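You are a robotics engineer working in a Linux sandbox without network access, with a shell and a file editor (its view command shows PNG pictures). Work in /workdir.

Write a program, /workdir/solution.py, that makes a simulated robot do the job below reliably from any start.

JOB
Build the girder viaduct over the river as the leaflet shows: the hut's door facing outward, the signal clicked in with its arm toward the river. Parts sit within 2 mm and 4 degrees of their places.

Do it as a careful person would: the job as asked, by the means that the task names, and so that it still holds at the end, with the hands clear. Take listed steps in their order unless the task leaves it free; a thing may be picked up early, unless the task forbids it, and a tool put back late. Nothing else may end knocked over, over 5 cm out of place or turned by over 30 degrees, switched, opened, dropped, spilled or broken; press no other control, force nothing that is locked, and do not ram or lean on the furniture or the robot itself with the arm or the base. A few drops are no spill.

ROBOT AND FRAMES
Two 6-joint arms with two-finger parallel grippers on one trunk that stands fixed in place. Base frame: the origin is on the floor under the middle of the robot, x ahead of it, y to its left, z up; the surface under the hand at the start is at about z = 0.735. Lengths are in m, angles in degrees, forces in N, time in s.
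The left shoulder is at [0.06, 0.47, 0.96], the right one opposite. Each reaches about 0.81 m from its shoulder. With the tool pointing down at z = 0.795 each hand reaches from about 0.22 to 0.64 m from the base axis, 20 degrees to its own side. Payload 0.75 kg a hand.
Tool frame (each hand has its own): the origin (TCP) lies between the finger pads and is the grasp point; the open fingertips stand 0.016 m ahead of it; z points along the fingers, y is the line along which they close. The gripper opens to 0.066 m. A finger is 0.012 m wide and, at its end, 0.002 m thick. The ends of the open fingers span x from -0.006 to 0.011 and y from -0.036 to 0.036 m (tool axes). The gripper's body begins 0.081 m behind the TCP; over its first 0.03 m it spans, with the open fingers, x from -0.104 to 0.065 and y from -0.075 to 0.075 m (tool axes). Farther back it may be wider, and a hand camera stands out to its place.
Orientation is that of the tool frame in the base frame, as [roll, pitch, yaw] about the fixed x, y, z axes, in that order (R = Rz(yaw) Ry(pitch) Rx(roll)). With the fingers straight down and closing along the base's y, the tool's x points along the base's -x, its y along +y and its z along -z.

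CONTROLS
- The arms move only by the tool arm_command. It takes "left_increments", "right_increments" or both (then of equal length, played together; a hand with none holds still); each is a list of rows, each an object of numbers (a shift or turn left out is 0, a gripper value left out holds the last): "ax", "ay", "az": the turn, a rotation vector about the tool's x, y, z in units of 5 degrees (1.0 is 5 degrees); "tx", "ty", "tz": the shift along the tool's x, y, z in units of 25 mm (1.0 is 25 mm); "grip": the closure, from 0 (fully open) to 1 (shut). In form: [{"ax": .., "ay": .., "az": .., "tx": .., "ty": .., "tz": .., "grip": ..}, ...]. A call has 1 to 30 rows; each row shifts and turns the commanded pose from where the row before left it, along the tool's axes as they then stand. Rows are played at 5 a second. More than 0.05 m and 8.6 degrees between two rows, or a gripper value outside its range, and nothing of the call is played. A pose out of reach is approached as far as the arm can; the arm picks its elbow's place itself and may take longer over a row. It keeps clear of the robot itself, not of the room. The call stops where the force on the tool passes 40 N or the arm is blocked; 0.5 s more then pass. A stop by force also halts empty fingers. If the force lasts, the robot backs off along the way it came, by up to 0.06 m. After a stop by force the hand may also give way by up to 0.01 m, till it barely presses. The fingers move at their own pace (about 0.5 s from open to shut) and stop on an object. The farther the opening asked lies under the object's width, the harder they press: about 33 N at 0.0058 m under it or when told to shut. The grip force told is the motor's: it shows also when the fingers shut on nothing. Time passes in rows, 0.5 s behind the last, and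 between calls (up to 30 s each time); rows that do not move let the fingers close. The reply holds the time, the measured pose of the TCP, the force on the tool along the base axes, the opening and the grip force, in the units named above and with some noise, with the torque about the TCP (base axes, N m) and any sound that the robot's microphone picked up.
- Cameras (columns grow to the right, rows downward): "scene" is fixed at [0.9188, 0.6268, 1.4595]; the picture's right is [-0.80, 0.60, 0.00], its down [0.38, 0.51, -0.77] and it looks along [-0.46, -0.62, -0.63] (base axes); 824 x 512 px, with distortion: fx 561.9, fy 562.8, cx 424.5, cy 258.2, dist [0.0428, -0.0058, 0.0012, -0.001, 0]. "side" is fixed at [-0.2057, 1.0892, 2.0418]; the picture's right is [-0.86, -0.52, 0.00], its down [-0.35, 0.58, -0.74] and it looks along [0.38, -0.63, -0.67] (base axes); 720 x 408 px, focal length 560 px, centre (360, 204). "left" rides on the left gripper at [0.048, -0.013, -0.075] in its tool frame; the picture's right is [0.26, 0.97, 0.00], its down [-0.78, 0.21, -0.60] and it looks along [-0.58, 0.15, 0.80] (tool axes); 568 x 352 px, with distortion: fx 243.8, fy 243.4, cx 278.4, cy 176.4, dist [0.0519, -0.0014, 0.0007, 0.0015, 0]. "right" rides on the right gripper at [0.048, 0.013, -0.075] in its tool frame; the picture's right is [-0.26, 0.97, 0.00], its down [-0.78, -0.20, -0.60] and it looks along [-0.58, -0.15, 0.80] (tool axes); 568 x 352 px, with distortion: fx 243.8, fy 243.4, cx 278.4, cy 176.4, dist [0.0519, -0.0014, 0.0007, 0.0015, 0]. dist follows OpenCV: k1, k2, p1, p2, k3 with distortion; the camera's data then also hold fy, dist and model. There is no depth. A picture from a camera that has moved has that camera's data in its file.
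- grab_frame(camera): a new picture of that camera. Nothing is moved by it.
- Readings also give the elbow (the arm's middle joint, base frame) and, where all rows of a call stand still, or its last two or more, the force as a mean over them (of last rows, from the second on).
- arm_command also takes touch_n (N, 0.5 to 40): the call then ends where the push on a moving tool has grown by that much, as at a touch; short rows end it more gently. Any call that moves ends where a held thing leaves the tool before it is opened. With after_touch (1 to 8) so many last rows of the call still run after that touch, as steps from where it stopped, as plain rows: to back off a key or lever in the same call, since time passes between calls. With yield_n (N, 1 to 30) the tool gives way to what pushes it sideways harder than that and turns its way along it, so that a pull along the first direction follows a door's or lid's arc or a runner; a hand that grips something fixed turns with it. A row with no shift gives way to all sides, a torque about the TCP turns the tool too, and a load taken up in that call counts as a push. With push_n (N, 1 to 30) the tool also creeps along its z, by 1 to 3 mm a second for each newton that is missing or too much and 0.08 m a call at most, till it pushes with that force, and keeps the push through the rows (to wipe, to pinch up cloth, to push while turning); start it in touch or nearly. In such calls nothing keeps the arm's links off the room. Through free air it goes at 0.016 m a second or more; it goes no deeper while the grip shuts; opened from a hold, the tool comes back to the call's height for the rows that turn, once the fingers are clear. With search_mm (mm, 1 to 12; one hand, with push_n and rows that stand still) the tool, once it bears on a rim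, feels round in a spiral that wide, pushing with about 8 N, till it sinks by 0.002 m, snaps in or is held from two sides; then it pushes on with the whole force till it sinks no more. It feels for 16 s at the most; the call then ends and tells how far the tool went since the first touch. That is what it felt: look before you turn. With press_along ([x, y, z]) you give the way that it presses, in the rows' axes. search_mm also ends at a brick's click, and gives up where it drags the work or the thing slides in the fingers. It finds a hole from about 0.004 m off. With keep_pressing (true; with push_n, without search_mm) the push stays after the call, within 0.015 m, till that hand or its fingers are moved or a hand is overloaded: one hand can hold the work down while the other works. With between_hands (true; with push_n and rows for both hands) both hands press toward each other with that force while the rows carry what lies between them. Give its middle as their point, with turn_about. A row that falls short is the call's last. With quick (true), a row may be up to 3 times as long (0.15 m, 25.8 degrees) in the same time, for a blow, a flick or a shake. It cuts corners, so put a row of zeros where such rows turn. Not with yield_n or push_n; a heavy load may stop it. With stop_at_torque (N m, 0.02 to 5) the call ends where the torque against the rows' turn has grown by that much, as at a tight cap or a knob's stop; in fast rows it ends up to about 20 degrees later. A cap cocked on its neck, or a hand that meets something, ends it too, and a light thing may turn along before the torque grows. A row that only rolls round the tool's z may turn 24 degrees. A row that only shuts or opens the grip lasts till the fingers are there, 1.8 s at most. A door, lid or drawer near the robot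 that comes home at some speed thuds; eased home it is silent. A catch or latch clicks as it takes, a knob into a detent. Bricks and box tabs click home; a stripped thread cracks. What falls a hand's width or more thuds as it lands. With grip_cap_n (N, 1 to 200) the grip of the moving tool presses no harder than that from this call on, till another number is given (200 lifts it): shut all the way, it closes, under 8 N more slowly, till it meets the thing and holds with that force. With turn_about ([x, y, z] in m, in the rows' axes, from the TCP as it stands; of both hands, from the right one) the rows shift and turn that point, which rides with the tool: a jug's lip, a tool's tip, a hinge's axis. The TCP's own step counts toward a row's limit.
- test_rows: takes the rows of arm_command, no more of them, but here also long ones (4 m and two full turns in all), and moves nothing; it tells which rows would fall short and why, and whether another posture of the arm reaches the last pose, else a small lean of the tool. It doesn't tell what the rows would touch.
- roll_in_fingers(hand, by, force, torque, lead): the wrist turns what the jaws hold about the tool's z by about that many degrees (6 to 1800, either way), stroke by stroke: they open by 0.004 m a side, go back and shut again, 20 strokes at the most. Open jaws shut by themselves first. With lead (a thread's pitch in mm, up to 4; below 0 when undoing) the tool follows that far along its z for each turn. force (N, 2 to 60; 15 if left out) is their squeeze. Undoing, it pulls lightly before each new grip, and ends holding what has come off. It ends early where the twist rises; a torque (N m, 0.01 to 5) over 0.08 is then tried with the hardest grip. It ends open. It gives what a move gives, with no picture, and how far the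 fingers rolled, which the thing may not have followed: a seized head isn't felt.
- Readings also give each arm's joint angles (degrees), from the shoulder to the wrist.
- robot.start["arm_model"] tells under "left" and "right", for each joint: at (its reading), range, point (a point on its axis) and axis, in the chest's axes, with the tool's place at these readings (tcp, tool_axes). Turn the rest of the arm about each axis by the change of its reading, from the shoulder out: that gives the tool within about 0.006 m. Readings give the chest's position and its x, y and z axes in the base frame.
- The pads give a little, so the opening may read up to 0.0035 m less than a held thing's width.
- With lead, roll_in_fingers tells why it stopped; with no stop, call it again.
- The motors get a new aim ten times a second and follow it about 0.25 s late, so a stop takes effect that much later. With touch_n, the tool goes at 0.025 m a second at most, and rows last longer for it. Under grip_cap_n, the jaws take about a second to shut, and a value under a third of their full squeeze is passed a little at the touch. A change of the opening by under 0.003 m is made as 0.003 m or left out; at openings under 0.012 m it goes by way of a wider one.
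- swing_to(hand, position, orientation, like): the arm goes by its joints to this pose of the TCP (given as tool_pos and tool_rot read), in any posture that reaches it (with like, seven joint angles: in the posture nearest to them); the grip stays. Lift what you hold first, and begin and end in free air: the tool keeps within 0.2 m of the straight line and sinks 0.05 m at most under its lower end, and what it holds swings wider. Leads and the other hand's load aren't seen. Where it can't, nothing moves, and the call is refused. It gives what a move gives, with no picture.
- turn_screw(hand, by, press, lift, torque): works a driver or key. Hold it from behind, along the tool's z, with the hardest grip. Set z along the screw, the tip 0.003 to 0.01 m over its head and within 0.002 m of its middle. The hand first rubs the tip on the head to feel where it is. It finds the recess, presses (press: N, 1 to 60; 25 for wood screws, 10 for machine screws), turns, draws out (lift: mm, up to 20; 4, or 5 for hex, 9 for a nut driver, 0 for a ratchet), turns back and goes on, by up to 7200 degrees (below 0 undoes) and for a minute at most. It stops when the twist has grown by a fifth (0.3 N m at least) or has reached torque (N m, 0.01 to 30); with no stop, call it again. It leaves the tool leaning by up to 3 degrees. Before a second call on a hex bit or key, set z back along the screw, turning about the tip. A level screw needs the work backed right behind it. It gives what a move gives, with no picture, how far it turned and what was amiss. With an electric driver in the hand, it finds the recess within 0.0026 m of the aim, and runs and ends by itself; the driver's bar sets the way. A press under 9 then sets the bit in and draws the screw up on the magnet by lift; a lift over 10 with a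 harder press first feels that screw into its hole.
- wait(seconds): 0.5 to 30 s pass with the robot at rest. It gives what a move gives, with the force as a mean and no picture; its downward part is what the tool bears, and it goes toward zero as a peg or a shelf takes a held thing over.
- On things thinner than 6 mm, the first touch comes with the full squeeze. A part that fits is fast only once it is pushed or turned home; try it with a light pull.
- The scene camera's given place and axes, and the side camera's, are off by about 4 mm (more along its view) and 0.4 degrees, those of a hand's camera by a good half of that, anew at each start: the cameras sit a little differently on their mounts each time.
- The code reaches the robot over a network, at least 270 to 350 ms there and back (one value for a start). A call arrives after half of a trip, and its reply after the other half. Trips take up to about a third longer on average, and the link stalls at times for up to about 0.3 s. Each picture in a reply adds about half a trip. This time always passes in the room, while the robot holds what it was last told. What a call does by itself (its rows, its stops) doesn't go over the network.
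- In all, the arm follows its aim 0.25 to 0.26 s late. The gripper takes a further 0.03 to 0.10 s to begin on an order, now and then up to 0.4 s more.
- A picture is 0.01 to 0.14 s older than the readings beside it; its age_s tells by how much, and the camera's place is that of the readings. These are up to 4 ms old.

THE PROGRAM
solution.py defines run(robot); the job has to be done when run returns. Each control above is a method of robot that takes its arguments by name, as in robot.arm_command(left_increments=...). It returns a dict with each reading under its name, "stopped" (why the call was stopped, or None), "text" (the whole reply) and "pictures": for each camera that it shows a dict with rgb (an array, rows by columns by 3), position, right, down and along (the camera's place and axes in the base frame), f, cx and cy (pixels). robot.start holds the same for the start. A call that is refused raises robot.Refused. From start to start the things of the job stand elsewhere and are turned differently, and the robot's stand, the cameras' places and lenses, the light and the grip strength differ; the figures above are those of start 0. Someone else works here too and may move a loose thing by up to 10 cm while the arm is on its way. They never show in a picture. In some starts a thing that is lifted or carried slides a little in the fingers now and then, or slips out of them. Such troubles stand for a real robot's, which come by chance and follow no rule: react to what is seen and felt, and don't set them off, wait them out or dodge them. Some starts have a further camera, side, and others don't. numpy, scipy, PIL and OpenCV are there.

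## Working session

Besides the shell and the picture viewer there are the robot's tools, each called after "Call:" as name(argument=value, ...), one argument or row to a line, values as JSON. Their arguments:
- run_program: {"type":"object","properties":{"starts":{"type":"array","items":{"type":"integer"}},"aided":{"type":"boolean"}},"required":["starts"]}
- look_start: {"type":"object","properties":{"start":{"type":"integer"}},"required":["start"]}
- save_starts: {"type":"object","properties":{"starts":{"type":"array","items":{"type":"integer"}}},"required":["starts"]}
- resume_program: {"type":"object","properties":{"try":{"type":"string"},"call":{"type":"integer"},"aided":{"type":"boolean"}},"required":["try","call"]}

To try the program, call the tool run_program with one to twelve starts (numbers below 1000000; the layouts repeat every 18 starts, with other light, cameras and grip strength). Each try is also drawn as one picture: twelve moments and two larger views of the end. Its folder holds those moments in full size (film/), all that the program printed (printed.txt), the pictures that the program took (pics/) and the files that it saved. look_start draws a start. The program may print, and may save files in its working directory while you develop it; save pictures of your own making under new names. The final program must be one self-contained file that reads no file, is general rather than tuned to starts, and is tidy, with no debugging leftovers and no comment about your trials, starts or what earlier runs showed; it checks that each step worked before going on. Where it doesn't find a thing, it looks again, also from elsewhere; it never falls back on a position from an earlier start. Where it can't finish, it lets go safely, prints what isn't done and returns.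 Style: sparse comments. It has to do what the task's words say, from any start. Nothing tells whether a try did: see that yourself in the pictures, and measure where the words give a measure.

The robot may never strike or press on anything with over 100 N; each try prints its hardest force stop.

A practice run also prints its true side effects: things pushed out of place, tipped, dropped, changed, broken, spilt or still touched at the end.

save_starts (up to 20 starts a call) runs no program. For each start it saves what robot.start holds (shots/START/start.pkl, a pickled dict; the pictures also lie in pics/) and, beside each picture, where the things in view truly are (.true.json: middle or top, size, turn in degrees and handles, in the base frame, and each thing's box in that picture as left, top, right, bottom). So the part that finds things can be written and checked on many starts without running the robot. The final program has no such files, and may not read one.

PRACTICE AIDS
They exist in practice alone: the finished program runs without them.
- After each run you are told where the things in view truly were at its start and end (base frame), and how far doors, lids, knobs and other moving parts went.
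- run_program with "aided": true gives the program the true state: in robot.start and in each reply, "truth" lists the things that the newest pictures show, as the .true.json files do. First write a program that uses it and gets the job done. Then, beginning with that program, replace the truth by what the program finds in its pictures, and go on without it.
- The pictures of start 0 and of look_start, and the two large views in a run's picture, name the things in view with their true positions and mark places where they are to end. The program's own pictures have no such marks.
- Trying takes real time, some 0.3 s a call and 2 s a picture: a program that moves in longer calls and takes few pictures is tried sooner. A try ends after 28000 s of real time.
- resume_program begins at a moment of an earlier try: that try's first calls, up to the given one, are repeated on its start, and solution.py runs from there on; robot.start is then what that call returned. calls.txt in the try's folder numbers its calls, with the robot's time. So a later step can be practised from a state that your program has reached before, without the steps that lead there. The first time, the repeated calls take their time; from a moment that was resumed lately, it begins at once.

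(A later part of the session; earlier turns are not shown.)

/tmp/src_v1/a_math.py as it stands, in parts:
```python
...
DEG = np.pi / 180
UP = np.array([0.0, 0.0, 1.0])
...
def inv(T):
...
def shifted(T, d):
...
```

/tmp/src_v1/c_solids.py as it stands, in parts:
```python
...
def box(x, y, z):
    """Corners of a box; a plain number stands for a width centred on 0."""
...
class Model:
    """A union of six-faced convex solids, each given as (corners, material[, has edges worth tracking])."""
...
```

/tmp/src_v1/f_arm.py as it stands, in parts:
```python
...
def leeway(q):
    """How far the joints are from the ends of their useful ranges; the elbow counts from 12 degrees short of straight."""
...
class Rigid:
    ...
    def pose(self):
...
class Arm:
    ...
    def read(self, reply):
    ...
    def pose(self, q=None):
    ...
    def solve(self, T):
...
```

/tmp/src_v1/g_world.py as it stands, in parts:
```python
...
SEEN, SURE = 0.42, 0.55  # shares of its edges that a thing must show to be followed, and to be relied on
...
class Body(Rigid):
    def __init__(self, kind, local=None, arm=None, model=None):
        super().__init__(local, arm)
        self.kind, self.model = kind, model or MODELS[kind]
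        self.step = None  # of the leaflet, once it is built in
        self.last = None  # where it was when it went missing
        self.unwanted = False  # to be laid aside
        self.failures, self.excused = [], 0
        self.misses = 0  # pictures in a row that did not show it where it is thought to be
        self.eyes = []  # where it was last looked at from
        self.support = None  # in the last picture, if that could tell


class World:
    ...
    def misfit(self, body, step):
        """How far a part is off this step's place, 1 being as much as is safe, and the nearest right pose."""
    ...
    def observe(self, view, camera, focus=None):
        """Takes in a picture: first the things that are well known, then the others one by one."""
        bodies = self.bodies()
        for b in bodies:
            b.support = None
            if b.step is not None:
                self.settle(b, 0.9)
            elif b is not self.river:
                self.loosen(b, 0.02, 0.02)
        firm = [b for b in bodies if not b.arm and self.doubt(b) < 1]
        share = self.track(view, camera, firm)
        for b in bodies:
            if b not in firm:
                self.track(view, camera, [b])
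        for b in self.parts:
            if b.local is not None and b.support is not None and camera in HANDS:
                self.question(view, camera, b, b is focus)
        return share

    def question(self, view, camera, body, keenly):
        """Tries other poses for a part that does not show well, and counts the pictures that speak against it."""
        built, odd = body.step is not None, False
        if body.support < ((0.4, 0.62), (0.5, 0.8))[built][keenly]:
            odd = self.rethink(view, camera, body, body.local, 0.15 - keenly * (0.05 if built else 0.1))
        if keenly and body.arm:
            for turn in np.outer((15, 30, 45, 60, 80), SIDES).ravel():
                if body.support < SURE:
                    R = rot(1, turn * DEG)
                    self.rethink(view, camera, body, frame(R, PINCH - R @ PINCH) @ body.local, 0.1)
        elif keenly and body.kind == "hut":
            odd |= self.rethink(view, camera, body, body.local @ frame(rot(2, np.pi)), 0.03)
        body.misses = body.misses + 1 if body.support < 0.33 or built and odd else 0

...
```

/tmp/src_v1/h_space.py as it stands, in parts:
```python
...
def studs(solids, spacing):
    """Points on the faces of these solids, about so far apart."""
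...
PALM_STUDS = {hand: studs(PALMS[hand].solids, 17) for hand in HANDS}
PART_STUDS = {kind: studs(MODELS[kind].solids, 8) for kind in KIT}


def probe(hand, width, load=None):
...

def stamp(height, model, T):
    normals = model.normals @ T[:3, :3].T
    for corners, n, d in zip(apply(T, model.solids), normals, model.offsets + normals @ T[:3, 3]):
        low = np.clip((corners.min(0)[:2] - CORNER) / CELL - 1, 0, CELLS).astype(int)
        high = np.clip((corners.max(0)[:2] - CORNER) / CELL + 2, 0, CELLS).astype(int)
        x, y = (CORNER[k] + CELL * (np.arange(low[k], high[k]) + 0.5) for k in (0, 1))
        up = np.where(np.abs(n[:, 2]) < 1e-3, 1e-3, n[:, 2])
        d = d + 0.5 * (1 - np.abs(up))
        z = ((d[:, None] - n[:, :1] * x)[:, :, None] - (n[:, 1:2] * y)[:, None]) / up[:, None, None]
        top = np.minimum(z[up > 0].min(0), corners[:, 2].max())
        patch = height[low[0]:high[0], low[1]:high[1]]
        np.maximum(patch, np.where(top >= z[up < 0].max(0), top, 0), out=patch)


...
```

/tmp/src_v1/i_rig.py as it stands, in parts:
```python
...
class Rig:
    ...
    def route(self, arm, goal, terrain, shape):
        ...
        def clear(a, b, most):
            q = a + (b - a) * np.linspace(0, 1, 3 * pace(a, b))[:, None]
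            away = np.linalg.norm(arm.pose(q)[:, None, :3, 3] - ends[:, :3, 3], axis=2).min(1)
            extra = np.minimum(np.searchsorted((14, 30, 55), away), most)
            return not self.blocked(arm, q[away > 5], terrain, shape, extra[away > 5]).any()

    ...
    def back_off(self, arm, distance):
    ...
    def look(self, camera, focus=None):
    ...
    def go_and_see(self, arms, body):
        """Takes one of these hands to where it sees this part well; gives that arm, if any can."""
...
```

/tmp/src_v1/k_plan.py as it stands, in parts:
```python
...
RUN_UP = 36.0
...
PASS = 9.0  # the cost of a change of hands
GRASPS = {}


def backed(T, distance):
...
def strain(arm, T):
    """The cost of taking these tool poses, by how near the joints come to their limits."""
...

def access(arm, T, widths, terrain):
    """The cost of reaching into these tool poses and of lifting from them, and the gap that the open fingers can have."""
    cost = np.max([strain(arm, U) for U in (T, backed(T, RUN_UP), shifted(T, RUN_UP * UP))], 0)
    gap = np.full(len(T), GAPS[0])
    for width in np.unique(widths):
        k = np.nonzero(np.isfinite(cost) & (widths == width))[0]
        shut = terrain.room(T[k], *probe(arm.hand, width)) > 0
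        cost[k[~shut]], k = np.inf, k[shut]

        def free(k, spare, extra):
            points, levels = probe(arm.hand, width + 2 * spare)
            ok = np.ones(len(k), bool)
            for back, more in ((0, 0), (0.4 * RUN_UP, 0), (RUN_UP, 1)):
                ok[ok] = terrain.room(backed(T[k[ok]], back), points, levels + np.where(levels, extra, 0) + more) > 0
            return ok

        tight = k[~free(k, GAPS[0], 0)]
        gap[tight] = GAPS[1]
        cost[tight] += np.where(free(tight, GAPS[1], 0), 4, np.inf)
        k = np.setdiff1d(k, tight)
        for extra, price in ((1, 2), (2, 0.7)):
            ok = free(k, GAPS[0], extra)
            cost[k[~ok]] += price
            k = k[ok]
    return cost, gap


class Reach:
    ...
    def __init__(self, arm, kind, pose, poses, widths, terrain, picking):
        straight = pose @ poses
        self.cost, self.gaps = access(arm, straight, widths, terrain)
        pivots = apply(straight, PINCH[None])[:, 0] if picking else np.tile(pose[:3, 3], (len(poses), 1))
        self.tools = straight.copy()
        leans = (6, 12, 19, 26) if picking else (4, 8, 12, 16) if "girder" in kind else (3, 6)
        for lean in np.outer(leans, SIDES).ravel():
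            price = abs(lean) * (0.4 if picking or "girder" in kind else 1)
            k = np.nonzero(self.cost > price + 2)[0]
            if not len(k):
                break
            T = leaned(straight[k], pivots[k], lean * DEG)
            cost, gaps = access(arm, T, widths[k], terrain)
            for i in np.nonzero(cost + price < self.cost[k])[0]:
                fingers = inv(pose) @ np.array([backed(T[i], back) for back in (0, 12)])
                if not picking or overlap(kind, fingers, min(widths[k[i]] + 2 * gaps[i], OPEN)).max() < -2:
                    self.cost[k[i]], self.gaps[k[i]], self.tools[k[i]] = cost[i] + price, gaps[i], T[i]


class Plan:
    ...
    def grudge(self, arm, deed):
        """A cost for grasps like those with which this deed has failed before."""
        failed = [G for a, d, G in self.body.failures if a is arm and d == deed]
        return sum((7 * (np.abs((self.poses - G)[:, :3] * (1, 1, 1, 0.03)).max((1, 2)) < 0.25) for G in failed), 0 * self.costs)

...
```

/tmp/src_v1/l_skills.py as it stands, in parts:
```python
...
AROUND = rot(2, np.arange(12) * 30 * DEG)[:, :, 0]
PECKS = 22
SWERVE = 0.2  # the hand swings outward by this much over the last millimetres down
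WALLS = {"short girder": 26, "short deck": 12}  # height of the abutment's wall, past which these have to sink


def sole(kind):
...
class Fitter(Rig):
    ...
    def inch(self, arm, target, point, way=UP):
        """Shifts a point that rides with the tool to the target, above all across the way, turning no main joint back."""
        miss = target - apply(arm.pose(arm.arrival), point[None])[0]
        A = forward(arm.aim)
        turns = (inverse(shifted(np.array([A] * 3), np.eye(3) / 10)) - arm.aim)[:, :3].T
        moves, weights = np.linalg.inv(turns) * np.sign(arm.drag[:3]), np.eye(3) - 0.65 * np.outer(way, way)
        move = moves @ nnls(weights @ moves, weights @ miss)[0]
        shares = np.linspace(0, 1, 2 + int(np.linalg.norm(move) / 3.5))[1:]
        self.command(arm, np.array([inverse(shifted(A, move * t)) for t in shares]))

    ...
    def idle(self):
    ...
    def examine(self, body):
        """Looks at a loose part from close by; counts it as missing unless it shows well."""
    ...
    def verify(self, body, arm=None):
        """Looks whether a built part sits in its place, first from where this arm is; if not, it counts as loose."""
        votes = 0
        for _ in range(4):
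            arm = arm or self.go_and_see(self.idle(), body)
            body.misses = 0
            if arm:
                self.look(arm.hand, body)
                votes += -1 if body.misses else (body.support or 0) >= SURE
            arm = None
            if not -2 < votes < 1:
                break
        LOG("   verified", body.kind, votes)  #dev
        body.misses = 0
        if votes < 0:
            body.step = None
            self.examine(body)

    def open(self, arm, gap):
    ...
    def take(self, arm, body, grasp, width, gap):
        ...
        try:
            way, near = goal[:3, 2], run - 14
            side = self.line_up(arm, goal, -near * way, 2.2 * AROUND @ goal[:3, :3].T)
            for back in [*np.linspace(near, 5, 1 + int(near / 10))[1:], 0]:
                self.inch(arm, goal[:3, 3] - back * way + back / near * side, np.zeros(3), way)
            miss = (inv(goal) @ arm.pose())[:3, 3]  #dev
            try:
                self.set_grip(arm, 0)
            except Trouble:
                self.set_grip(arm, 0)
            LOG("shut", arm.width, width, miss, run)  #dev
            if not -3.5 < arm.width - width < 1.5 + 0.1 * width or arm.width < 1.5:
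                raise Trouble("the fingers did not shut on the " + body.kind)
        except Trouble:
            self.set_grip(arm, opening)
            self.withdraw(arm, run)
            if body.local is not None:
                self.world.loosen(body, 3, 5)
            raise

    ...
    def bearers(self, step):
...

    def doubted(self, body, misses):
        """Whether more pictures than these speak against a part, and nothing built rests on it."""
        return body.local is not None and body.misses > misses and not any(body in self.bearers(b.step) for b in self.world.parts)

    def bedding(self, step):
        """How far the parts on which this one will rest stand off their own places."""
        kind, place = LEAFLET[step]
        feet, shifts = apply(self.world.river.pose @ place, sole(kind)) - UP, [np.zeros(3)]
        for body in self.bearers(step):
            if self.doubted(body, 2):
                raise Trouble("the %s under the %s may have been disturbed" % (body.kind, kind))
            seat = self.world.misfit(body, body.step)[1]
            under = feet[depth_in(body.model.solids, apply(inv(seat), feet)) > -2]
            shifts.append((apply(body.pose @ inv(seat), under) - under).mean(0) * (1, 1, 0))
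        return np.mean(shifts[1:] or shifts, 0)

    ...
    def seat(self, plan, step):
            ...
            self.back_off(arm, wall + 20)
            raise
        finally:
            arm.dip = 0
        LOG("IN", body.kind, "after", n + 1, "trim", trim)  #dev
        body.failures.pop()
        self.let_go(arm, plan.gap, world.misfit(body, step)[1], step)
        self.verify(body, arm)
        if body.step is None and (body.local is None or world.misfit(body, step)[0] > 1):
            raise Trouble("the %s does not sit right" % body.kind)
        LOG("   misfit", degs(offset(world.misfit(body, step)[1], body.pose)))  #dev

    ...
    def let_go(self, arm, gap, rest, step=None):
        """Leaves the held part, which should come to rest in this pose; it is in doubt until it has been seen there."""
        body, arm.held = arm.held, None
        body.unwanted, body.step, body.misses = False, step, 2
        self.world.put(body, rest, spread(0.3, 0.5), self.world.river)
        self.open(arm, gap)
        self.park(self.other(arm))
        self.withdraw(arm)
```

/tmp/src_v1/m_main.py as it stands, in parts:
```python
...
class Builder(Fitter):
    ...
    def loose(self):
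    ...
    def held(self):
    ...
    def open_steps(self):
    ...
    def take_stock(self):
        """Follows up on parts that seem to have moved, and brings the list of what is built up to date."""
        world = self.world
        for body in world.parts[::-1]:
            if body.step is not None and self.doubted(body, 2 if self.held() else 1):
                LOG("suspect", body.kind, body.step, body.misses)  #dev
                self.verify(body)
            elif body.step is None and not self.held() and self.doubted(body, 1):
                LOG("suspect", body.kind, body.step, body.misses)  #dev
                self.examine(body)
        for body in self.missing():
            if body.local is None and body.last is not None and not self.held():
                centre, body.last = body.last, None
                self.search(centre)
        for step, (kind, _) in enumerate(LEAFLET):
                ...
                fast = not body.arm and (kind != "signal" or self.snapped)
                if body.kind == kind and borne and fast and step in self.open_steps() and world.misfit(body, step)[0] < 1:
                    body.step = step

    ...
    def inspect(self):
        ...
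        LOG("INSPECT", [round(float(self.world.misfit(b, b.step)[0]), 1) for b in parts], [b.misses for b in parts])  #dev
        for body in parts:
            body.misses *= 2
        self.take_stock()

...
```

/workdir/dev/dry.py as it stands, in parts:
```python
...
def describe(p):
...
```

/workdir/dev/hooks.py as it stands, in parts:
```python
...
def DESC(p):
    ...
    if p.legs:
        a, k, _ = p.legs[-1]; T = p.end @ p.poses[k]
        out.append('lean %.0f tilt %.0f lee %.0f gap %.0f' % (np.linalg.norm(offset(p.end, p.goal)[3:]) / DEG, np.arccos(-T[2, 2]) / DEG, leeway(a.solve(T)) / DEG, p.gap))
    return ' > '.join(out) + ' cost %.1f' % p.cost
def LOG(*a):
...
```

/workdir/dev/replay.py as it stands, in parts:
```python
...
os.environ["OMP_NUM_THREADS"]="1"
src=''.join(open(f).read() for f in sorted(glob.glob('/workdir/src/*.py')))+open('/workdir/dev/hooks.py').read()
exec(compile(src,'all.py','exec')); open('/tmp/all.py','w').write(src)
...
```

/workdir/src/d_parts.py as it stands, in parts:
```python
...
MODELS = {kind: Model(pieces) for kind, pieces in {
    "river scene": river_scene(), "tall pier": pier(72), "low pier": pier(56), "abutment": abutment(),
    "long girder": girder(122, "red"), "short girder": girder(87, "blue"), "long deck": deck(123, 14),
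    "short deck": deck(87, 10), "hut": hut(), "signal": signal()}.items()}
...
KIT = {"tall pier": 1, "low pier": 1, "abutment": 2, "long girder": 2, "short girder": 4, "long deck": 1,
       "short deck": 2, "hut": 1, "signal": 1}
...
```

```bash
cd /workdir && grep -h "IN " runs/024_start*/log.txt | grep after | sed 's/.*IN //; s/ trim.*//' | awk '{n=$NF; $NF=""; a[$0]=a[$0]" "n} END{for(k in a) print k": "a[k]}' | cut -c1-200; grep "TROUBLE\|HEARD" runs/02[234]_start*/log.txt | grep -v snap | sed 's/runs.//; s/.log.txt//' | cut -c1-140; cat dev/dry.py
```

```text
long girder after :  1 6 4 1 4 4 1 4 1 2 2 1 1 6 4 5 2 1 1 5 1 1
hut after :  1 1 3 2 1 1 5 1 1
short deck after :  17 2 1 1 1 1 1 3 1 4 1 1 1 5 1 2 2 3
long deck after :  2 1 1 3 1 1 1 2 1
signal after :  1 1 4 1 5 2 1 1 1
short girder after :  1 1 1 1 1 3 1 1 1 2 1 1 2 4 1 1 1 1 1 3 8 1 1 1 2 1 1 2 5 1 1 1 1 4 1 13 1
low pier after :  2 1 4 3 1 1 2 1 1 1
tall pier after :  5 1 1 1 1 2 1 1 1 2
abutment after :  1 1 1 1 2 2 1 1 2 3 1 1 1 1 1 1 1 1 1 1
022_start1: 148   393  800 TROUBLE the right arm stopped: stopped in row 3 (right hand): the force on the tool passed its limit at 46 N (the
022_start1: 194   507  935 TROUBLE the abutment is not where it was
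022_start1: 327   806 1273 TROUBLE the long girder has turned in the fingers
022_start1: 346   842 1323 TROUBLE the long girder has turned in the fingers
022_start11: 114   343  719 TROUBLE the abutment slipped out of the right hand
022_start11: 535  1246 1839 TROUBLE the abutment under the short girder has been disturbed
022_start11: 538  1252 1846 TROUBLE the abutment under the short girder has been disturbed
022_start11: 541  1260 1861 TROUBLE the abutment under the short girder has been disturbed
022_start11: 774  1713 2499 TROUBLE the short girder does not go in
022_start11: 991  2017 3021 TROUBLE the short girder does not go in
022_start12:  95   289  541 TROUBLE the tall pier does not sit right
022_start12: 716  1659 2208 TROUBLE the tall pier under the long girder has been disturbed
022_start12: 719  1663 2217 TROUBLE the tall pier under the long girder has been disturbed
022_start12: 722  1672 2234 TROUBLE the tall pier under the long girder has been disturbed
022_start12: 983  2188 2992 TROUBLE the long girder does not go in
022_start12:1034  2297 3169 TROUBLE the tall pier under the long girder has been disturbed
022_start12:1039  2312 3188 TROUBLE the tall pier under the long girder has been disturbed
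022_start6: 141   416  641 TROUBLE the abutment is not where it was
022_start6: 724  1600 2130 TROUBLE the left arm stopped: stopped in row 1 (left hand): the force on the tool passed its limit at 40 N (the r
022_start6: 727  1613 2142 TROUBLE the long girder has moved
022_start6: 729  1616 2146 TROUBLE the long girder is not where it was
022_start6: 995  2250 3020 TROUBLE the short deck has moved
022_start6:1000  2277 3050 TROUBLE the short deck has moved
022_start6:1015  2321 3116 TROUBLE the short deck has moved
022_start7: 604  1262 1762 TROUBLE the long deck slipped out of the left hand
022_start7: 917  1890 2669 TROUBLE the signal does not go in
022_start7:1072  2125 3080 TROUBLE the signal does not go in
022_start9: 471   981 1268 TROUBLE the long girder does not go in
022_start9: 666  1325 1707 TROUBLE the tall pier under the short girder has been disturbed
024_start18: 506  1180 1584 TROUBLE the short girder has turned in the fingers
024_start18: 627  1466 1902 TROUBLE BUG Traceback (most recent call last):
024_start18:1144  2309 2777 TROUBLE the short deck does not go in
024_start18:1560  2898 3418 TROUBLE the short deck does not go in
024_start29: 329   666 1173 TROUBLE the abutment does not go in
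024_start29: 510   943 1551 TROUBLE the abutment does not go in
024_start29: 690  1212 1881 TROUBLE the abutment does not go in
024_start29: 931  1691 2339 TROUBLE the short girder does not sit right
024_start32: 308   825 1245 TROUBLE the long girder has moved
024_start32: 835  1730 2241 TROUBLE the left arm stopped: out of reach
024_start34:  68   222  428 TROUBLE the tall pier slipped out of the left hand
024_start34: 368   922 1199 TROUBLE the long girder has turned in the fingers
024_start34: 406   994 1273 TROUBLE the long girder has turned in the fingers
024_start34: 446  1087 1430 TROUBLE the long girder has turned in the fingers
024_start34: 506  1249 1568 TROUBLE the long girder does not sit right
024_start34: 583  1467 1751 TROUBLE the long girder does not sit right
024_start34: 720  1928 2087 TROUBLE no tall pier was in sight
024_start34: 787  2161 2253 TROUBLE no tall pier was in sight
024_start34: 841  2322 2373 TROUBLE no tall pier was in sight
024_start34: 895  2499 2499 TROUBLE no tall pier was in sight
024_start34: 952  2682 2625 TROUBLE no tall pier was in sight
024_start34:1006  2854 2746 TROUBLE no tall pier was in sight
024_start34:1073  3081 2908 TROUBLE no tall pier was in sight
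024_start34:1130  3261 3031 TROUBLE no tall pier was in sight
024_start34:1187  3446 3149 TROUBLE no tall pier was in sight
024_start35: 181   507  936 TROUBLE the fingers did not shut on the abutment
024_start35: 329   808 1239 TROUBLE the long girder does not sit right
exec(open('/workdir/dev/lib.py').read())
class Rb: pass
def setup(s):
    r=Rb(); r.start=start_of(s); rig=Rig(r); w=rig.world
    R=frame(rot(2,-np.pi/2),(*RIV[s],744)); w.river.local=R; w.board.local=R
    stamp(rig.clutter,Model([(box((440,640),(-160,40),(-9,55)),'finger',False)]),R)
    for t in truth(s):
        b=next((b for b in w.parts if b.kind==t['kind'] and b.local is None),None)
        if not b: continue
        yaw=(t['yaw']+(180 if b.kind=='abutment' else 0))*DEG
        if t['tilt']>30:
            up=(1,0,0); Rr=[T for T,a in RESTS[b.kind] if abs(T[2,0])>.9][0][:3,:3]
            # long axis (part z) horizontal, pointing away from the mat
            Rr=rot(2,yaw if b.kind!='hut' else yaw)@Rr
            y=Rr[:,1]; Rr=rot(2,yaw+np.pi/2-np.arctan2(y[1],y[0]))@Rr
        else: Rr=rot(2,yaw)
        b.local=frame(Rr,t['p']-Rr@(b.model.middle-(0,0,5 if b.kind=='signal' else 0)))
    return rig
def describe(p):
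    out=[]
    for arm,k,air in p.legs:
        G=p.poses[k]; c=apply(G,PINCH[None])[0]
        out.append('%s w%.0f c%s'%(arm.hand[0].upper(),p.widths[k],np.round(c).astype(int).tolist()))
    if p.legs:
        a0,k0,_=p.legs[0]; T=p.end@G; out.append('lean %.0f/%.0f tilt %.0f cam%+.0f lee %.0f'%(np.linalg.norm(offset(p.picks[a0].tools[k0],p.body.pose@p.poses[k0])[3:])/DEG,np.linalg.norm(offset(p.end,p.goal)[3:])/DEG,np.arccos(-T[2,2])/DEG,48*T[2,0],leeway(arm.solve(T))/DEG))
    return ' > '.join(out)
if __name__=='__main__':
  for s in map(int,sys.argv[1:]):
    rig=setup(s); w=rig.world; t0=time.time(); row=[]
    for kind,place in LEAFLET:
        goal=w.river.pose@place; t=time.time()
        C=[b for b in w.parts if b.kind==kind and b.step is None and b.local is not None]
        if not C: print(s,'no',kind); continue
        C.sort(key=lambda b:-(inv(w.river.pose)@b.pose)[0,3]*np.sign(place[0,3]))
        for b in C:
            p=Plan(rig,b,goal@TWINS[kind],rig.terrain([b]))
            if np.isfinite(p.cost): break
        row.append('%d:%.0f'%(len(p.legs),p.cost))
        if p.cost>float(os.environ.get('V',1e5)): print(s,kind,place[:2,3],'from',(inv(w.river.pose)@b.pose)[:3,3].round(),'%.1f'%p.cost,describe(p),'%.1fs'%(time.time()-t),flush=True)
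        b.local,b.step=goal,1
    print(s,' '.join(row),'%.0fs'%(time.time()-t0),flush=True)
```

```bash
cd /workdir && cat src/j_find.py
```

```text
# ---------------------------------------------------------------- finding the river scene

def grid(xs, ys, z):
    return np.stack(np.broadcast_arrays(xs[:, None], ys[None, :], z), -1).astype(float)


def river_guesses(view, cell=6):
    """Level poses at which a picture shows the river scene's pattern of grass and water."""
    span = np.arange(-35, 36) * cell
    xs, ys = np.arange(-100, 1200, cell), np.arange(-800, 800, cell)
    pixel, depth = view.project(grid(xs, ys, MAT + 25))
    shown = view.shows(pixel) & (depth > 50)
    tone = tone_of(view.colours(pixel))[..., 1:]
    tone = np.float32(np.clip(tone - np.median(tone[shown], 0), -0.6, 0.6) * shown[..., None])
    plan = grid(span, span, 0.0)
    model = MODELS["river scene"]
    top = model.skin_normal[:, 2] > 0.5
    nearest = np.linalg.norm(plan[:, :, None, :2] - model.skin[top, :2], axis=-1).argmin(-1)
    margin = np.max(np.abs(plan[..., :2]) - model.high[:2], -1)
    pattern = TONES[np.where(margin < 0, model.skin_material[top][nearest], MATERIALS.index("mat"))][..., 1:]
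    pattern = np.float32((pattern - pattern[margin < 24].mean(0)) * (margin < 24)[..., None])
    guesses = []
    for yaw in range(0, 360, 6):
        turned = cv2.warpAffine(pattern, cv2.getRotationMatrix2D((35, 35), yaw, 1), (71, 71))
        _, score, _, (j, i) = cv2.minMaxLoc(cv2.matchTemplate(tone, turned, cv2.TM_CCORR))
        guesses.append((score, frame(rot(2, yaw * DEG), (xs[i + 35], ys[j + 35], MAT))))
    scores = np.array([score for score, _ in guesses])
    peaks = np.nonzero((scores >= np.roll(scores, 1)) & (scores >= np.roll(scores, -1)))[0]
    return [guesses[k][1] for k in peaks[np.argsort(-scores[peaks])][:3]]


def lock_on_river(world, views):
    """Puts the river scene and its board where one of these pictures shows them best."""
    doubt = spread((25, 25, 0.3), (0.05, 0.05, 3))
    trials = []
    for camera, view in views.items():
        for rank, guess in enumerate(river_guesses(view)):
            world.put(world.river, guess, doubt)
            trials.append(((world.track(view, camera, [world.river], np.inf) or 0) - 0.04 * rank, camera, guess))
    for share, camera, guess in sorted(trials, key=lambda t: -t[0])[:2]:
        world.put(world.river, guess, doubt)
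        if (world.track(views[camera], camera, [world.river]) or 0) > 0.66:
            world.put(world.board, world.river.pose, spread((0.4, 0.4, 0.02), (0.01, 0.01, 0.15)), world.river)
            return True
    world.river.local = None
    return False


# ---------------------------------------------------------------- finding the parts

def likeness(tone, wanted, darker, lighter, slack):
    d = tone - wanted
    shade = np.maximum(np.maximum(d[..., 0] - lighter, -darker - d[..., 0]), 0)
    return np.exp(-0.5 * ((shade / 0.08) ** 2 + (d[..., 1] ** 2 + 0.6 * d[..., 2] ** 2) / slack ** 2))


class Clues:
    """Where a picture differs from what is known to be there, at half its size."""

    def __init__(self, world, view):
        self.view = view
        stage = self.stage = Stage(view, world.still_life() + view.arms)
        pixels = grid(np.arange(0.5, view.size[1], 2), np.arange(0.5, view.size[0], 2), 0)[..., 1::-1]
        shape = pixels.shape[:2]
        depth, solid, side = stage.cast(pixels.reshape(-1, 2))
        material, expected = stage.material[solid].reshape(shape), stage.tones(solid, side).reshape(shape + (3,))
        tone = tone_of(cv2.resize(cv2.GaussianBlur(view.rgb, (0, 0), 0.7), shape[::-1], interpolation=cv2.INTER_AREA))
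        rays = view.rays(pixels.reshape(-1, 2)) @ view.pose[:3, :3].T
        reach = (view.pose[2, 3] - TABLE) / np.maximum(-rays[:, 2], 1e-3)
        spot = apply(inv(world.board.pose), view.pose[:3, 3] + reach[:, None] * rays).reshape(shape + (3,))
        shown = view.shows(pixels)
        mat = (material == MATERIALS.index("mat")) & shown
        beyond = (material < 0) & ((np.abs(spot[..., 0]) > 750) | (spot[..., 1] < -232) | (spot[..., 1] > 450))
        table = (material < 0) & shown & ~beyond
        self.usable = mat.sum() > 500
        if not self.usable:
            return
        near = table & (np.abs(spot[..., 0]) < 520) & (spot[..., 1] > -215) & (spot[..., 1] < 330)
        cast = np.median(tone[mat], 0) - TONES[MATERIALS.index("mat")]
        tone -= cast
        wooden = near & (tone[..., 1] > 0) & (tone[..., 2] < -0.05)
        expected[table] = np.median(tone[wooden], 0) if wooden.sum() > 50 else TONES[MATERIALS.index("table")]
        rough = np.sqrt(cv2.blur(cv2.Laplacian(tone[..., 0], cv2.CV_32F) ** 2, (3, 3)))
        smooth = np.exp(-(np.maximum(rough / np.median(rough[mat | wooden]) - 1.8, 0) / 1.5) ** 2)
        ground = (mat | table) * likeness(tone, expected, 0.6, 0.5, 0.04) * smooth + 1e-3
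        light = cv2.GaussianBlur(ground * (tone - expected)[..., 0], (0, 0), 14) / cv2.GaussianBlur(ground, (0, 0), 14)
        tone[..., 0] -= np.clip(light, -0.6, 0.5)
        self.known = np.select([mat, table], [likeness(tone, expected, 0.22, 0.25, 0.028),
                                              likeness(tone, expected, 0.2, 0.2, 0.05) * (0.3 + 0.7 * smooth)],
                               likeness(tone, expected, 0.4, 0.4, 0.1))
        self.known[table & (view.rgb[view.index(pixels)].min(-1) > 200)] = 1
        blind = np.isin(material, [MATERIALS.index(name) for name in ("card", "finger")]) | beyond | ~shown
        self.blind = cv2.dilate(np.uint8(blind), np.ones((3, 3), np.uint8)) > 0
        self.depth = cv2.erode(np.float32(depth.reshape(shape)), np.ones((3, 3), np.uint8))
        self.tone, self.maps = tone, {}

    def evidence(self, kind):
        """From -1 to 1: whether each pixel shows a part of this kind rather than what is known."""
        if kind not in self.maps:
            like = np.sqrt(np.max([likeness(self.tone, TONES[m], 0.95, 0.3, 0.045 + 0.2 * np.linalg.norm(TONES[m, 1:]))
                                   for m in np.unique(MODELS[kind].skin_material)], 0))
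            self.maps[kind] = np.float16((1 - self.known) * (1.2 * like - 0.2) + self.known * (0.5 * like - 0.9))
        return self.maps[kind]

    def locate(self, points):
        """The place of each point in the maps, and the weight of the look at it: zero where it is hidden."""
        pixel, depth = self.view.project(points)
        rows, cols = self.view.index(pixel)
        at = np.int32(rows // 2 * self.depth.shape[1] + cols // 2)
        clear = (depth > 20) & (depth < self.depth.take(at) + 8) & ~self.blind.take(at)
        return at, clear * np.minimum(self.view.f / np.maximum(depth, 1), 1) ** 2


class Volume:
    """What several pictures tell about the space over a part of the table."""

    def __init__(self, clues, low, high, voxel=3.0):
        self.low, self.voxel = np.array(low, float), voxel
        self.axes = [np.arange(a, b, voxel) for a, b in zip(low, high)]
        self.shape = np.array([len(axis) for axis in self.axes])
        self.filled, self.seen = np.zeros((2, self.shape.prod()), np.float32)
        self.looks = []
        for k in np.array_split(np.arange(len(self.seen), dtype=np.int32), 1 + len(self.seen) // 40000):
            points = np.stack([axis[i] for axis, i in zip(self.axes, np.unravel_index(k, self.shape))], -1)
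            at, weight = map(np.array, zip(*(c.locate(points) for c in clues)))
            known = np.array([c.known.take(a) for c, a in zip(clues, at)])
            self.filled[k], self.seen[k] = (1 - 0.85 * known * (weight > 0)).prod(0), weight.sum(0)
            odd = (weight * known).sum(0) < 0.8 * self.seen[k]
            self.looks += [(c, k[use], a[use], np.float16(w[use])) for c, a, w in zip(clues, at, weight) for use in [odd & (w > 0)]]

    def evidence(self, kind):
        total = -0.7 * self.seen
        for c, k, at, weight in self.looks:
            total[k] += weight * (np.float32(c.evidence(kind).take(at)) + 0.7)
        return total / (self.seen + 0.05)

    def index(self, points):
        k = np.clip((points - self.low) / self.voxel + 0.5, 0, self.shape - 1).astype(np.int32)
        return (k[..., 0] * self.shape[1] + k[..., 1]) * self.shape[2] + k[..., 2]

    def hunches(self, kind, spots, count):
        """For each way of lying, the poses over these spots at which such a part best fills what is unexplained."""
        model, evidence, crowd = MODELS[kind], self.evidence(kind), self.filled * (self.seen > 0)
        halo = model.skin + 7 * model.skin_normal
        halo = halo[depth_in(model.solids, halo) < -5]
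        found = []
        for n, (rest, tipping) in enumerate(RESTS[kind]):
            inner, outer = apply(rest, model.skin[:70] - 1.5 * model.skin_normal[:70]), apply(rest, halo)
            outer = outer[outer[:, 2] > 2][:50]
            core = np.sort(inner[:, 2])[5:50:8, None] * UP
            first = evidence[self.index(spots[:, None] + core)].mean(1)
            likely = spots[np.argsort(-first)[:min(1200, (first > -0.15).sum())]]
            if not len(likely) or tipping < 6 * DEG and n != 1:
                continue
            step = min(15, 500 / model.radius)
            turns = rot(2, np.arange(0, 360 / (len(TWINS[kind]) if abs(rest[2, 2]) > 0.9 else 1), step) * DEG)
            score = np.array([evidence[self.index(likely[:, None] + inner @ R.T)].mean(1)
                              - 0.6 * crowd[self.index(likely[:, None] + outer @ R.T)].mean(1) for R in turns])
            best = score.max(0)
            for _ in range(count + 2):
                k = best.argmax()
                if best[k] < -0.3:
                    break
                yaws = [score[:, k].argmax()]
                for other in np.argsort(-score[:, k]):
                    if score[other, k] > best[k] - 0.12 and all(abs(other - y) % (len(turns) - 1) * step > 40 for y in yaws):
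                        yaws.append(other)
                found += [(score[y, k] - 0.03 * (n > 0), frame(turns[y], likely[k]) @ rest) for y in yaws[:4]]
                best[np.linalg.norm(likely - likely[k], axis=1) < 22] = -9
        return sorted(found, key=lambda f: -f[0])


def settled(kind, T, terrain):
    """This pose, lowered and tilted till the part lies on what is under it."""
    points, centre = apply(T, PART_STUDS[kind]), apply(T, FILLING[kind]).mean(0)
    points = points[points[:, 2] < points[:, 2].min() + 12]
    arm = points - centre
    lifts = np.c_[np.ones(len(arm)), arm[:, 1], -arm[:, 0]]
    best = linprog((1, 0, 0), -lifts, points[:, 2] - terrain.bare[terrain.cells(points)], bounds=[(-60, 60)] + 2 * [(-0.4, 0.4)])
    if best.x is None:
        return T
    return nudged(T, carry(T[:3, 3] - centre) @ np.r_[0, 0, best.x, 0])


class Fit:
    """A part laid on the edges in the pictures that show it best, and how well they bear it out."""

    def __init__(self, kind, T, clues, terrain, rng):
        self.kind, self.pose, self.merit, self.support, self.colour = kind, T, -1e9, 0, 0
        model = MODELS[kind]
        skin = model.skin[:150] - model.skin_normal[:150]
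        sights = sorted(clues, key=lambda c: -c.locate(apply(T, skin[:30]))[1].sum())[:4]
        points = apply(T, PART_STUDS[kind])
        ground = terrain.bare[terrain.cells(points)]
        cov = spread((3, 3, 0.5), (0.7, 0.7, 6))
        if np.ptp(ground) < 1 or abs(np.quantile(ground, 0.4) - MAT) < 0.5 and ground.max() < MAT + 7:
            T = shifted(T, (np.quantile(ground, 0.4) - points[:, 2].min()) * UP)
        else:
            T, cov = settled(kind, T, terrain), spread((3, 3, 2.5), (4, 4, 6))

        def edges():
            return [e for e in (Edges(Stage(c.view, [(model, T)], c.stage), model, T) for c in sights) if len(e)]

        groups = edges()
        if sum(map(len, groups)) < 20:
            return
        total = sweep(groups, T[:3, 3], cov, rng, 160)[0][0]
        T = nudged(T, total)
        for reach, widths in ((4, (1.8, 1.3)), (2.5, (1, 0.8))):
            groups, d = [e.measure(reach) for e in edges()], np.zeros(6)
            for width in widths:
                fits = [(e.jacobian, *e.information(e.jacobian @ d, width)) for e in groups]
                H = np.linalg.inv(cov) + sum(J.T @ (J * weight[:, None]) for J, weight, _ in fits)
                d = np.linalg.solve(H, sum(J.T @ (weight * target) for J, weight, target in fits) - np.linalg.solve(cov, total))
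            T, total = nudged(T, d), total + d
        mass = sum(e.contrast.sum() for e in groups)
        looks = [(c.evidence(kind).take(at), weight) for c in clues for at, weight in [c.locate(apply(T, skin))]]
        self.pose = T
        self.support = sum(e.match(e.jacobian @ d, 0.8)[0] @ e.contrast for e in groups) / (mass + 3)
        self.colour = sum(value @ weight for value, weight in looks) / (sum(weight.sum() for _, weight in looks) + 1)
        self.merit = (self.support - 0.45 + 0.25 * (self.colour - 0.3)) * np.sqrt(mass)

    def lookalikes(self):
        """Other poses that a picture could confuse with this one."""
        if "deck" in self.kind or "girder" in self.kind:
            return [self.pose @ frame(None, (s * 8, 0, 0)) for s in SIDES]
        centre = apply(self.pose, FILLING[self.kind]).mean(0)
        turns = range(45, 360, 45) if self.kind == "signal" else (90, 180, 270)
        poses = [frame(R, centre - R @ centre) @ self.pose for R in rot(2, np.array(turns) * DEG)]
        if self.pose[2, 2] < 0.7:
            poses += [self.pose @ frame(rot(2, turn * DEG)) for turn in (90, 180, 270)]
        return poses

    def overlaps(self, other):
        pairs = ((self, other), (other, self))
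        return np.linalg.norm((self.pose - other.pose)[:3, 3]) < 130 and any(
            (MODELS[a.kind].inside(apply(inv(a.pose) @ b.pose, FILLING[b.kind][:200])) >= 0).mean() > 0.15 for a, b in pairs)


def allot(fits, lost, found):
    """The best fits that do not overlap, one for each lost part at most."""
    chosen = {}
    for fit in sorted(fits, key=lambda f: -f.merit):
        body = next((b for b in lost if b.kind == fit.kind and b not in chosen), None)
        if body and fit.merit > 0 and not any(fit.overlaps(other) for other in found + list(chosen.values())):
            chosen[body] = fit
    return chosen


def find_parts(world, views, terrain, low, high, sure):
    """Looks between these corners for the parts whose places are not known; puts those that it is sure of, and gives the others' best fits."""
    clues = [c for c in (Clues(world, view) for view in views) if c.usable]
    lost = [b for b in world.parts if b.local is None]
    found = [b for b in world.parts if b.local is not None]
    volume = Volume(clues, (*low, TABLE + 1.5), (*high, MAT + 100))
    spots = grid(np.arange(low[0], high[0], 4), np.arange(low[1], high[1], 4), 0).reshape(-1, 3)
    spots = spots[apply(inv(world.board.pose), spots)[:, 1] > -228]
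    spots[:, 2] = cv2.erode(terrain.bare, np.ones((5, 5), np.uint8))[terrain.cells(spots)]
    fits = []
    for kind in dict.fromkeys(b.kind for b in lost):
        count = sum(b.kind == kind for b in lost)
        hunches = [T for _, T in volume.hunches(kind, spots, count)][:4 * count + (4 if len(lost) > 5 else 14)]
        if kind == "signal":
            hunches.append(world.board.pose @ frame(None, HOLDER))
        fits += [Fit(kind, T, clues, terrain, world.rng) for T in hunches]
    doubtful = list(allot(fits, lost, found).values())
    doubtful += [max(rivals, key=lambda f: f.merit) for kind in KIT for fit in doubtful if kind != fit.kind and kind[-4:] == fit.kind[-4:]
                 for rivals in [[f for f in fits if f.kind == kind and f.overlaps(fit)]] if rivals]
    for fit in doubtful:
        fits += [Fit(fit.kind, T, clues, terrain, world.rng) for T in fit.lookalikes()]
    chosen = allot(fits, lost, found)
    FITS[:] = [fits, chosen]  #dev
    for body, fit in chosen.items():
        if fit.support > sure and fit.colour > 0:
            world.put(body, fit.pose, spread(0.8, 1.2), world.river)
    return [fit for body, fit in chosen.items() if body.local is None]


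def strange_things(world, views):
    """A height map that takes any wide patch of the table which was not seen bare to be taken up by something."""
    points = grid(*(CORNER[k] + 4 * CELL * (np.arange(CELLS[k] // 4) + 0.5) for k in (0, 1)), TABLE + 1)
    bare, seen = np.zeros((2,) + points.shape[:2])
    for clue in (Clues(world, view) for view in views):
        if clue.usable:
            at, weight = clue.locate(points)
            bare += weight * clue.known.take(at)
            seen += weight
    local = apply(inv(world.board.pose), points)
    beside = (np.abs(local[..., 0]) > 385) & (local[..., 1] > -232)
    odd = np.uint8(beside & (bare < 0.3 * seen + 0.01))
    for body in world.parts:
        if body.local is not None:
            odd[tuple(cell // 4 for cell in Terrain.cells(apply(body.pose, FILLING[body.kind])))] = 0
    odd = cv2.morphologyEx(odd, cv2.MORPH_OPEN, cv2.getStructuringElement(cv2.MORPH_ELLIPSE, (7, 7)))
    odd = cv2.morphologyEx(odd, cv2.MORPH_CLOSE, cv2.getStructuringElement(cv2.MORPH_ELLIPSE, (7, 7)))
    return np.kron(odd, np.ones((4, 4), np.float32)) * (TABLE + 75)
```

```bash
cd /workdir && cat > /tmp/p1.py <<'E'
import sys; sys.path.insert(0,"dev"); from ed import sub
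# A
sub("i_rig.py","away = np.linalg.norm(arm.pose(q)[:, None, :3, 3] - ends[:, :3, 3], axis=2).min(1)",
 "away = np.linalg.norm((arm.pose(q)[:, None] - ends) * (42, 42, 42, 1), axis=(2, 3)).min(1)")
# E
sub("h_space.py",'''PART_STUDS = {kind: studs(MODELS[kind].solids, 8) for kind in KIT}
''','''PART_STUDS = {kind: studs(MODELS[kind].solids, 8) for kind in KIT}
PADDED = {MODELS["signal"]: Model([(box(16, 16, (0, 118)), "black"), (box((-28, 13), (-9, 4), (90, 102)), "black")])}  # or it could pass between the points
''')
sub("h_space.py","            stamp(height, model, T)","            stamp(height, PADDED.get(model, model), T)")
# D
sub("l_skills.py","np.linalg.inv(turns) * np.sign","np.linalg.pinv(turns) * np.sign")
# B
sub("g_world.py",'''        self.eyes = []''','''        self.suspect = False  # built in, but a picture has spoken against that since it was last verified
        self.eyes = []''')
sub("g_world.py",'''                self.question(view, camera, b, b is focus)
''','''                self.question(view, camera, b, b is focus)
                b.suspect |= b.step is not None and (share or 0) > 0.6 and self.amiss(b)
''')
sub("g_world.py",'''    def question(self, view''','''    def amiss(self, body):
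        """Whether the last picture spoke against this built part sitting in its place."""
        return body.misses > 0 or self.misfit(body, body.step)[0] > 0.75

    def question(self, view''')
sub("l_skills.py",'''        votes = 0
        for _ in range(4):
            arm = arm or self.go_and_see(self.idle(), body)
            body.misses = 0
            if arm:
                self.look(arm.hand, body)
                votes += -1 if body.misses else (body.support or 0) >= SURE
            arm = None
            if not -2 < votes < 1:
                break
        LOG("   verified", body.kind, votes)  #dev
        body.misses = 0
''','''        votes, needed = 0, 1 + body.suspect
        for _ in range(3 + needed):
            arm = arm or self.go_and_see(self.idle(), body)
            body.misses = 0
            if arm:
                self.look(arm.hand, body)
                votes += -1 if self.world.amiss(body) else (body.support or 0) >= SURE
            arm = None
            if not -2 < votes < needed:
                break
        LOG("   verified", body.kind, votes)  #dev
        body.misses, body.suspect = 0, False
''')
sub("l_skills.py",'''    def doubted(self, body, misses):
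        """Whether more pictures than these speak against a part, and nothing built rests on it."""
        return body.local is not None and body.misses > misses and not any(body in self.bearers(b.step) for b in self.world.parts)
''','''    def laden(self, body):
        return any(body in self.bearers(b.step) for b in self.world.parts)
''')
sub("l_skills.py","            if self.doubted(body, 2):\n","            if body.misses > 2 and not self.laden(body):\n")
sub("m_main.py",'''            if body.step is not None and self.doubted(body, 2 if self.held() else 1):
                LOG("suspect", body.kind, body.step, body.misses)  #dev
                self.verify(body)
            elif body.step is None and not self.held() and self.doubted(body, 1):
                LOG("suspect", body.kind, body.step, body.misses)  #dev
                self.examine(body)
''','''            if body.step is not None and not self.laden(body):
                urgent = not self.held() or body in self.bearers(self.open_steps()[0])
                if urgent and (body.suspect or body.misses > 1):
                    LOG("suspect", body.kind, body.step, body.misses)  #dev
                    self.verify(body)
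            elif body in self.loose() and not self.held() and body.misses > 1:
                LOG("suspect", body.kind, body.step, body.misses)  #dev
                self.examine(body)
''')
sub("m_main.py",'''        for body in parts:
            body.misses *= 2
''','''        for body in parts:
            body.suspect |= self.world.amiss(body)
''')
sub("l_skills.py",'''        except Trouble:
            self.back_off(arm, wall + 20)
            raise
        finally:
            arm.dip = 0
''','''        except Trouble:
            self.distrust(step)
            self.back_off(arm, wall + 20)
            raise
        finally:
            arm.dip = 0
''')
sub("l_skills.py",'''        if body.step is None and (body.local is None or world.misfit(body, step)[0] > 1):
            raise Trouble''','''        if body.step is None and (body.local is None or world.misfit(body, step)[0] > 0.75):
            self.distrust(step)
            raise Trouble''')
sub("l_skills.py",'''    def bedding(self, step):''','''    def distrust(self, step):
        for body in self.bearers(step):
            body.suspect = True

    def bedding(self, step):''')
sub("l_skills.py",'''        body.unwanted, body.step, body.misses = False, step, 2
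''','''        body.unwanted, body.suspect, body.step, body.misses = False, False, step, 2
''')
sub("m_main.py","world.misfit(body, step)[0] < 1:","world.misfit(body, step)[0] < 0.75:")
sub("l_skills.py","PECKS = 22","PECKS = 14")
E
python /tmp/p1.py && grep -n "doubted" src/*.py; grep -n "class Model" -A32 src/c_solids.py
```

```text
35:class Model:
36-    """A union of six-faced convex solids, each given as (corners, material[, has edges worth tracking])."""
37-
38-    def __init__(self, pieces, step=1.5):
39-        self.solids = np.array([p[0] for p in pieces])
40-        self.material = np.array([MATERIALS.index(p[1]) for p in pieces])
41-        self.normals, self.offsets = planes_of(self.solids)
42-        self.low, self.high = self.solids.min((0, 1)), self.solids.max((0, 1))
43-        self.middle = (self.low + self.high) / 2
44-        self.radius = np.linalg.norm(self.high - self.middle)
45-        self.step = step
46-        self.sample_edges([len(p) < 3 or p[2] for p in pieces])
47-        self.sample_faces()
48-
49-    def inside(self, points):
50-        """The material at each point, or -1."""
51-        out = np.full(len(points), -1)
52-        for n, d, m in zip(self.normals, self.offsets, self.material):
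53-            out[(points @ n.T < d).all(1)] = m
54-        return out
55-
56-    def sample_edges(self, tracked):
57-        rows = []
58-        for s in np.nonzero(tracked)[0]:
59-            for a, b in EDGES:
60-                length = np.linalg.norm(self.solids[s, a] - self.solids[s, b])
61-                count = int(length / self.step) if length > 2.4 else 0
62-                rows += [(s, a, b, (k + 0.5) / count, k, min(k + 0.5, count - k - 0.5) * length / count)
63-                         for k in range(count)]
64-        rows = np.array(rows, float).reshape(-1, 6)
65-        s, a, b = rows[:, :3].astype(int).T
66-        A, B = self.solids[s, a], self.solids[s, b]
67-        points, along = A + (B - A) * rows[:, 3:4], unit(B - A)
```

```bash
cd /workdir && cat > /tmp/p2.py <<'E'
import sys; sys.path.insert(0,"dev"); from ed import sub
sub("m_main.py","world.misfit(body, step)[0] < 0.75:","world.misfit(body, step)[0] < 1:")
sub("l_skills.py","world.misfit(body, step)[0] > 0.75):","world.misfit(body, step)[0] > 1):")
sub("h_space.py",'''PADDED = {MODELS["signal"]: Model([(box(16, 16, (0, 118)), "black"), (box((-28, 13), (-9, 4), (90, 102)), "black")])}  # or it could pass between the points
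''','''PADDED = {  # what is thin enough to pass between these points
    MODELS["signal"]: Model([(box(16, 16, (0, 118)), "black"), (box((-28, 13), (-9, 4), (90, 102)), "black")])}
''')
# C
sub("k_plan.py",'''def access(arm, T, widths, terrain):
    """The cost of reaching into these tool poses and of lifting from them, and the gap that the open fingers can have."""
    cost = np.max([strain(arm, U) for U in (T, backed(T, RUN_UP), shifted(T, RUN_UP * UP))], 0)
''','''def access(arm, T, widths, terrain, lift, care):
    """The cost of reaching into these tool poses and of lifting from them, and the gap that the open fingers can have."""
    cost = np.max([strain(arm, U) for U in (T, backed(T, RUN_UP), shifted(T, lift * UP))], 0)
    cost += care * np.maximum(50 - arm.solve(T)[:, 2] / DEG, 0) ** 2  # a stretched arm moves by jerks
''')
sub("k_plan.py",'''        straight = pose @ poses
        self.cost, self.gaps = access(arm, straight, widths, terrain)
''','''        straight = pose @ poses
        manner = (RUN_UP, 0.003) if picking else (max(RUN_UP, WALLS.get(kind, 0) + 23), 0.04)
        self.cost, self.gaps = access(arm, straight, widths, terrain, *manner)
''')
sub("k_plan.py","cost, gaps = access(arm, T, widths[k], terrain)","cost, gaps = access(arm, T, widths[k], terrain, *manner)")
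sub("l_skills.py",'''WALLS = {"short girder": 26, "short deck": 12}  # height of the abutment's wall, past which these have to sink
''','')
sub("k_plan.py",'''GRASPS = {}
''','''WALLS = {"short girder": 26, "short deck": 12}  # height of the abutment's wall, past which these have to sink
GRASPS = {}
''')
sub("k_plan.py","return sum((7 * (np.abs(","return sum(((15 if deed == \"set\" else 7) * (np.abs(")
E
python /tmp/p2.py
python - <<'E'
import re
s=open('/workdir/dev/dry.py').read()
s=s.replace("cam%+.0f lee %.0f'%(","cam%+.0f lee %.0f elb %.0f'%(").replace("leeway(arm.solve(T))/DEG))","leeway(arm.solve(T))/DEG,arm.solve(T)[2]/DEG))")
s=s.replace("row.append('%d:%.0f'%(len(p.legs),p.cost))","row.append('%d:%.0f/%s'%(len(p.legs),p.cost,describe(p).split()[-1] if p.legs else ''))")
open('/workdir/dev/dry.py','w').write(s)
s=open('/workdir/dev/hooks.py').read()
s=s.replace("lee %.0f gap %.0f' %","lee %.0f elb %.0f gap %.0f' %").replace("leeway(a.solve(T)) / DEG, p.gap","leeway(a.solve(T)) / DEG, a.solve(T)[2] / DEG, p.gap")
open('/workdir/dev/hooks.py','w').write(s)
E
export OMP_NUM_THREADS=1; (V=40 python dev/dry.py 0 1 2 3 4 5 6 7 8 > /tmp/d1.txt 2>&1 &  V=40 python dev/dry.py 9 10 11 12 13 14 15 16 17 > /tmp/d2.txt 2>&1; wait); cat /tmp/d1.txt /tmp/d2.txt
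```

```text
0 3:32/46 2:12/74 2:16/81 1:0/50 1:10/49 1:7/48 1:14/40 1:8/48 1:18/50 1:2/50 2:23/44 2:22/44 1:3/44 3:29/76 2:13/103 49s
1 1:0/57 2:12/58 2:13/112 1:0/61 1:2/48 1:3/45 1:0/53 1:1/64 1:2/59 1:1/53 1:1/48 2:13/82 1:0/58 3:29/94 2:11/108 20s
2 1:0/57 1:5/48 2:14/113 1:4/50 1:4/46 1:3/50 1:2/50 1:2/60 1:3/45 1:3/54 1:3/44 2:12/67 1:1/51 1:1/92 2:11/93 18s
3 1:0/61 1:2/49 2:16/111 1:0/61 1:1/47 1:5/65 1:1/59 1:1/65 1:0/49 1:2/48 1:0/52 2:14/92 1:0/54 1:0/103 2:12/101 22s
4 1:0/74 1:2/51 2:13/53 1:0/61 1:1/51 1:2/57 1:0/55 1:1/65 1:1/51 1:3/48 1:0/52 2:13/90 1:0/52 1:0/103 2:12/101 17s
5 1:0/61 1:3/56 2:14/88 1:0/61 1:0/56 1:1/50 1:0/72 1:2/83 1:0/49 1:2/45 1:1/50 2:14/84 1:0/52 1:0/103 2:12/101 21s
6 1:0/64 1:3/68 2:14/119 1:0/58 1:0/51 1:1/50 1:2/81 1:1/76 1:2/54 1:3/60 1:0/54 2:14/93 1:1/48 1:1/95 1:9/46 11s
7 1:0/58 1:10/42 2:13/112 3:23/87 1:2/52 1:2/45 1:0/53 1:1/64 1:0/51 1:1/53 1:2/48 2:13/82 1:0/58 1:1/78 2:11/108 23s
8 1:0/56 2:13/103 2:12/98 1:0/88 1:0/55 1:1/51 1:5/75 1:1/54 1:0/73 1:1/71 1:2/49 1:2/49 1:0/76 1:0/93 2:12/127 16s
9 1:1/53 2:12/73 2:15/71 1:7/49 1:8/47 1:6/49 1:3/48 1:1/54 1:0/49 1:2/52 1:6/47 2:13/69 1:2/48 1:0/83 2:12/103 20s
10 1:1/53 2:12/55 2:14/71 1:0/56 1:7/47 1:5/49 1:2/51 1:1/54 1:1/49 1:4/48 1:6/47 2:13/71 1:0/50 1:1/63 2:12/103 18s
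11 short deck [106.8   0. ] from [362. -76.   0.] 54.9 R w44 c[22, 0, 6] > L w44 c[-11, 0, 6] > R w44 c[11, 0, 6] > L w44 c[-22, 0, 6] > lean 0/6 tilt 40 cam-31 lee 6 elb 35 5.4s
11 1:0/51 1:1/56 2:25/39 3:29/49 1:4/48 1:3/48 1:0/50 1:1/55 2:25/43 1:6/49 1:1/49 2:13/62 4:55/35 3:28/93 2:13/51 45s
12 1:0/60 1:1/57 2:16/45 1:1/64 1:1/47 1:1/53 1:0/54 1:1/67 1:9/45 1:5/49 1:4/48 2:13/74 1:7/43 1:1/100 2:11/80 22s
13 1:0/64 1:3/56 2:13/53 1:0/49 1:1/51 1:1/50 1:0/55 1:1/67 1:0/49 1:2/48 1:1/61 2:13/84 1:0/52 1:1/95 2:12/101 21s
14 1:0/57 1:1/52 2:14/65 1:3/54 1:0/52 1:11/77 1:0/58 1:1/61 1:6/47 1:3/51 1:0/58 2:25/79 2:14/51 1:0/105 1:8/52 14s
15 1:8/69 2:12/82 2:13/101 1:0/74 1:1/51 1:20/76 1:2/60 1:3/52 1:0/64 1:5/55 1:4/43 1:4/45 1:0/61 1:2/66 2:12/117 22s
16 1:1/52 2:15/96 2:12/97 1:0/72 1:1/51 1:1/50 1:4/44 1:2/48 1:0/56 1:1/67 2:16/77 1:5/47 1:0/59 1:0/83 2:12/117 17s
17 1:0/60 2:13/54 2:26/110 1:0/57 1:3/46 1:7/46 1:0/52 1:1/64 1:4/45 1:3/50 1:2/49 2:12/67 1:2/51 1:9/74 2:11/93 20s
```

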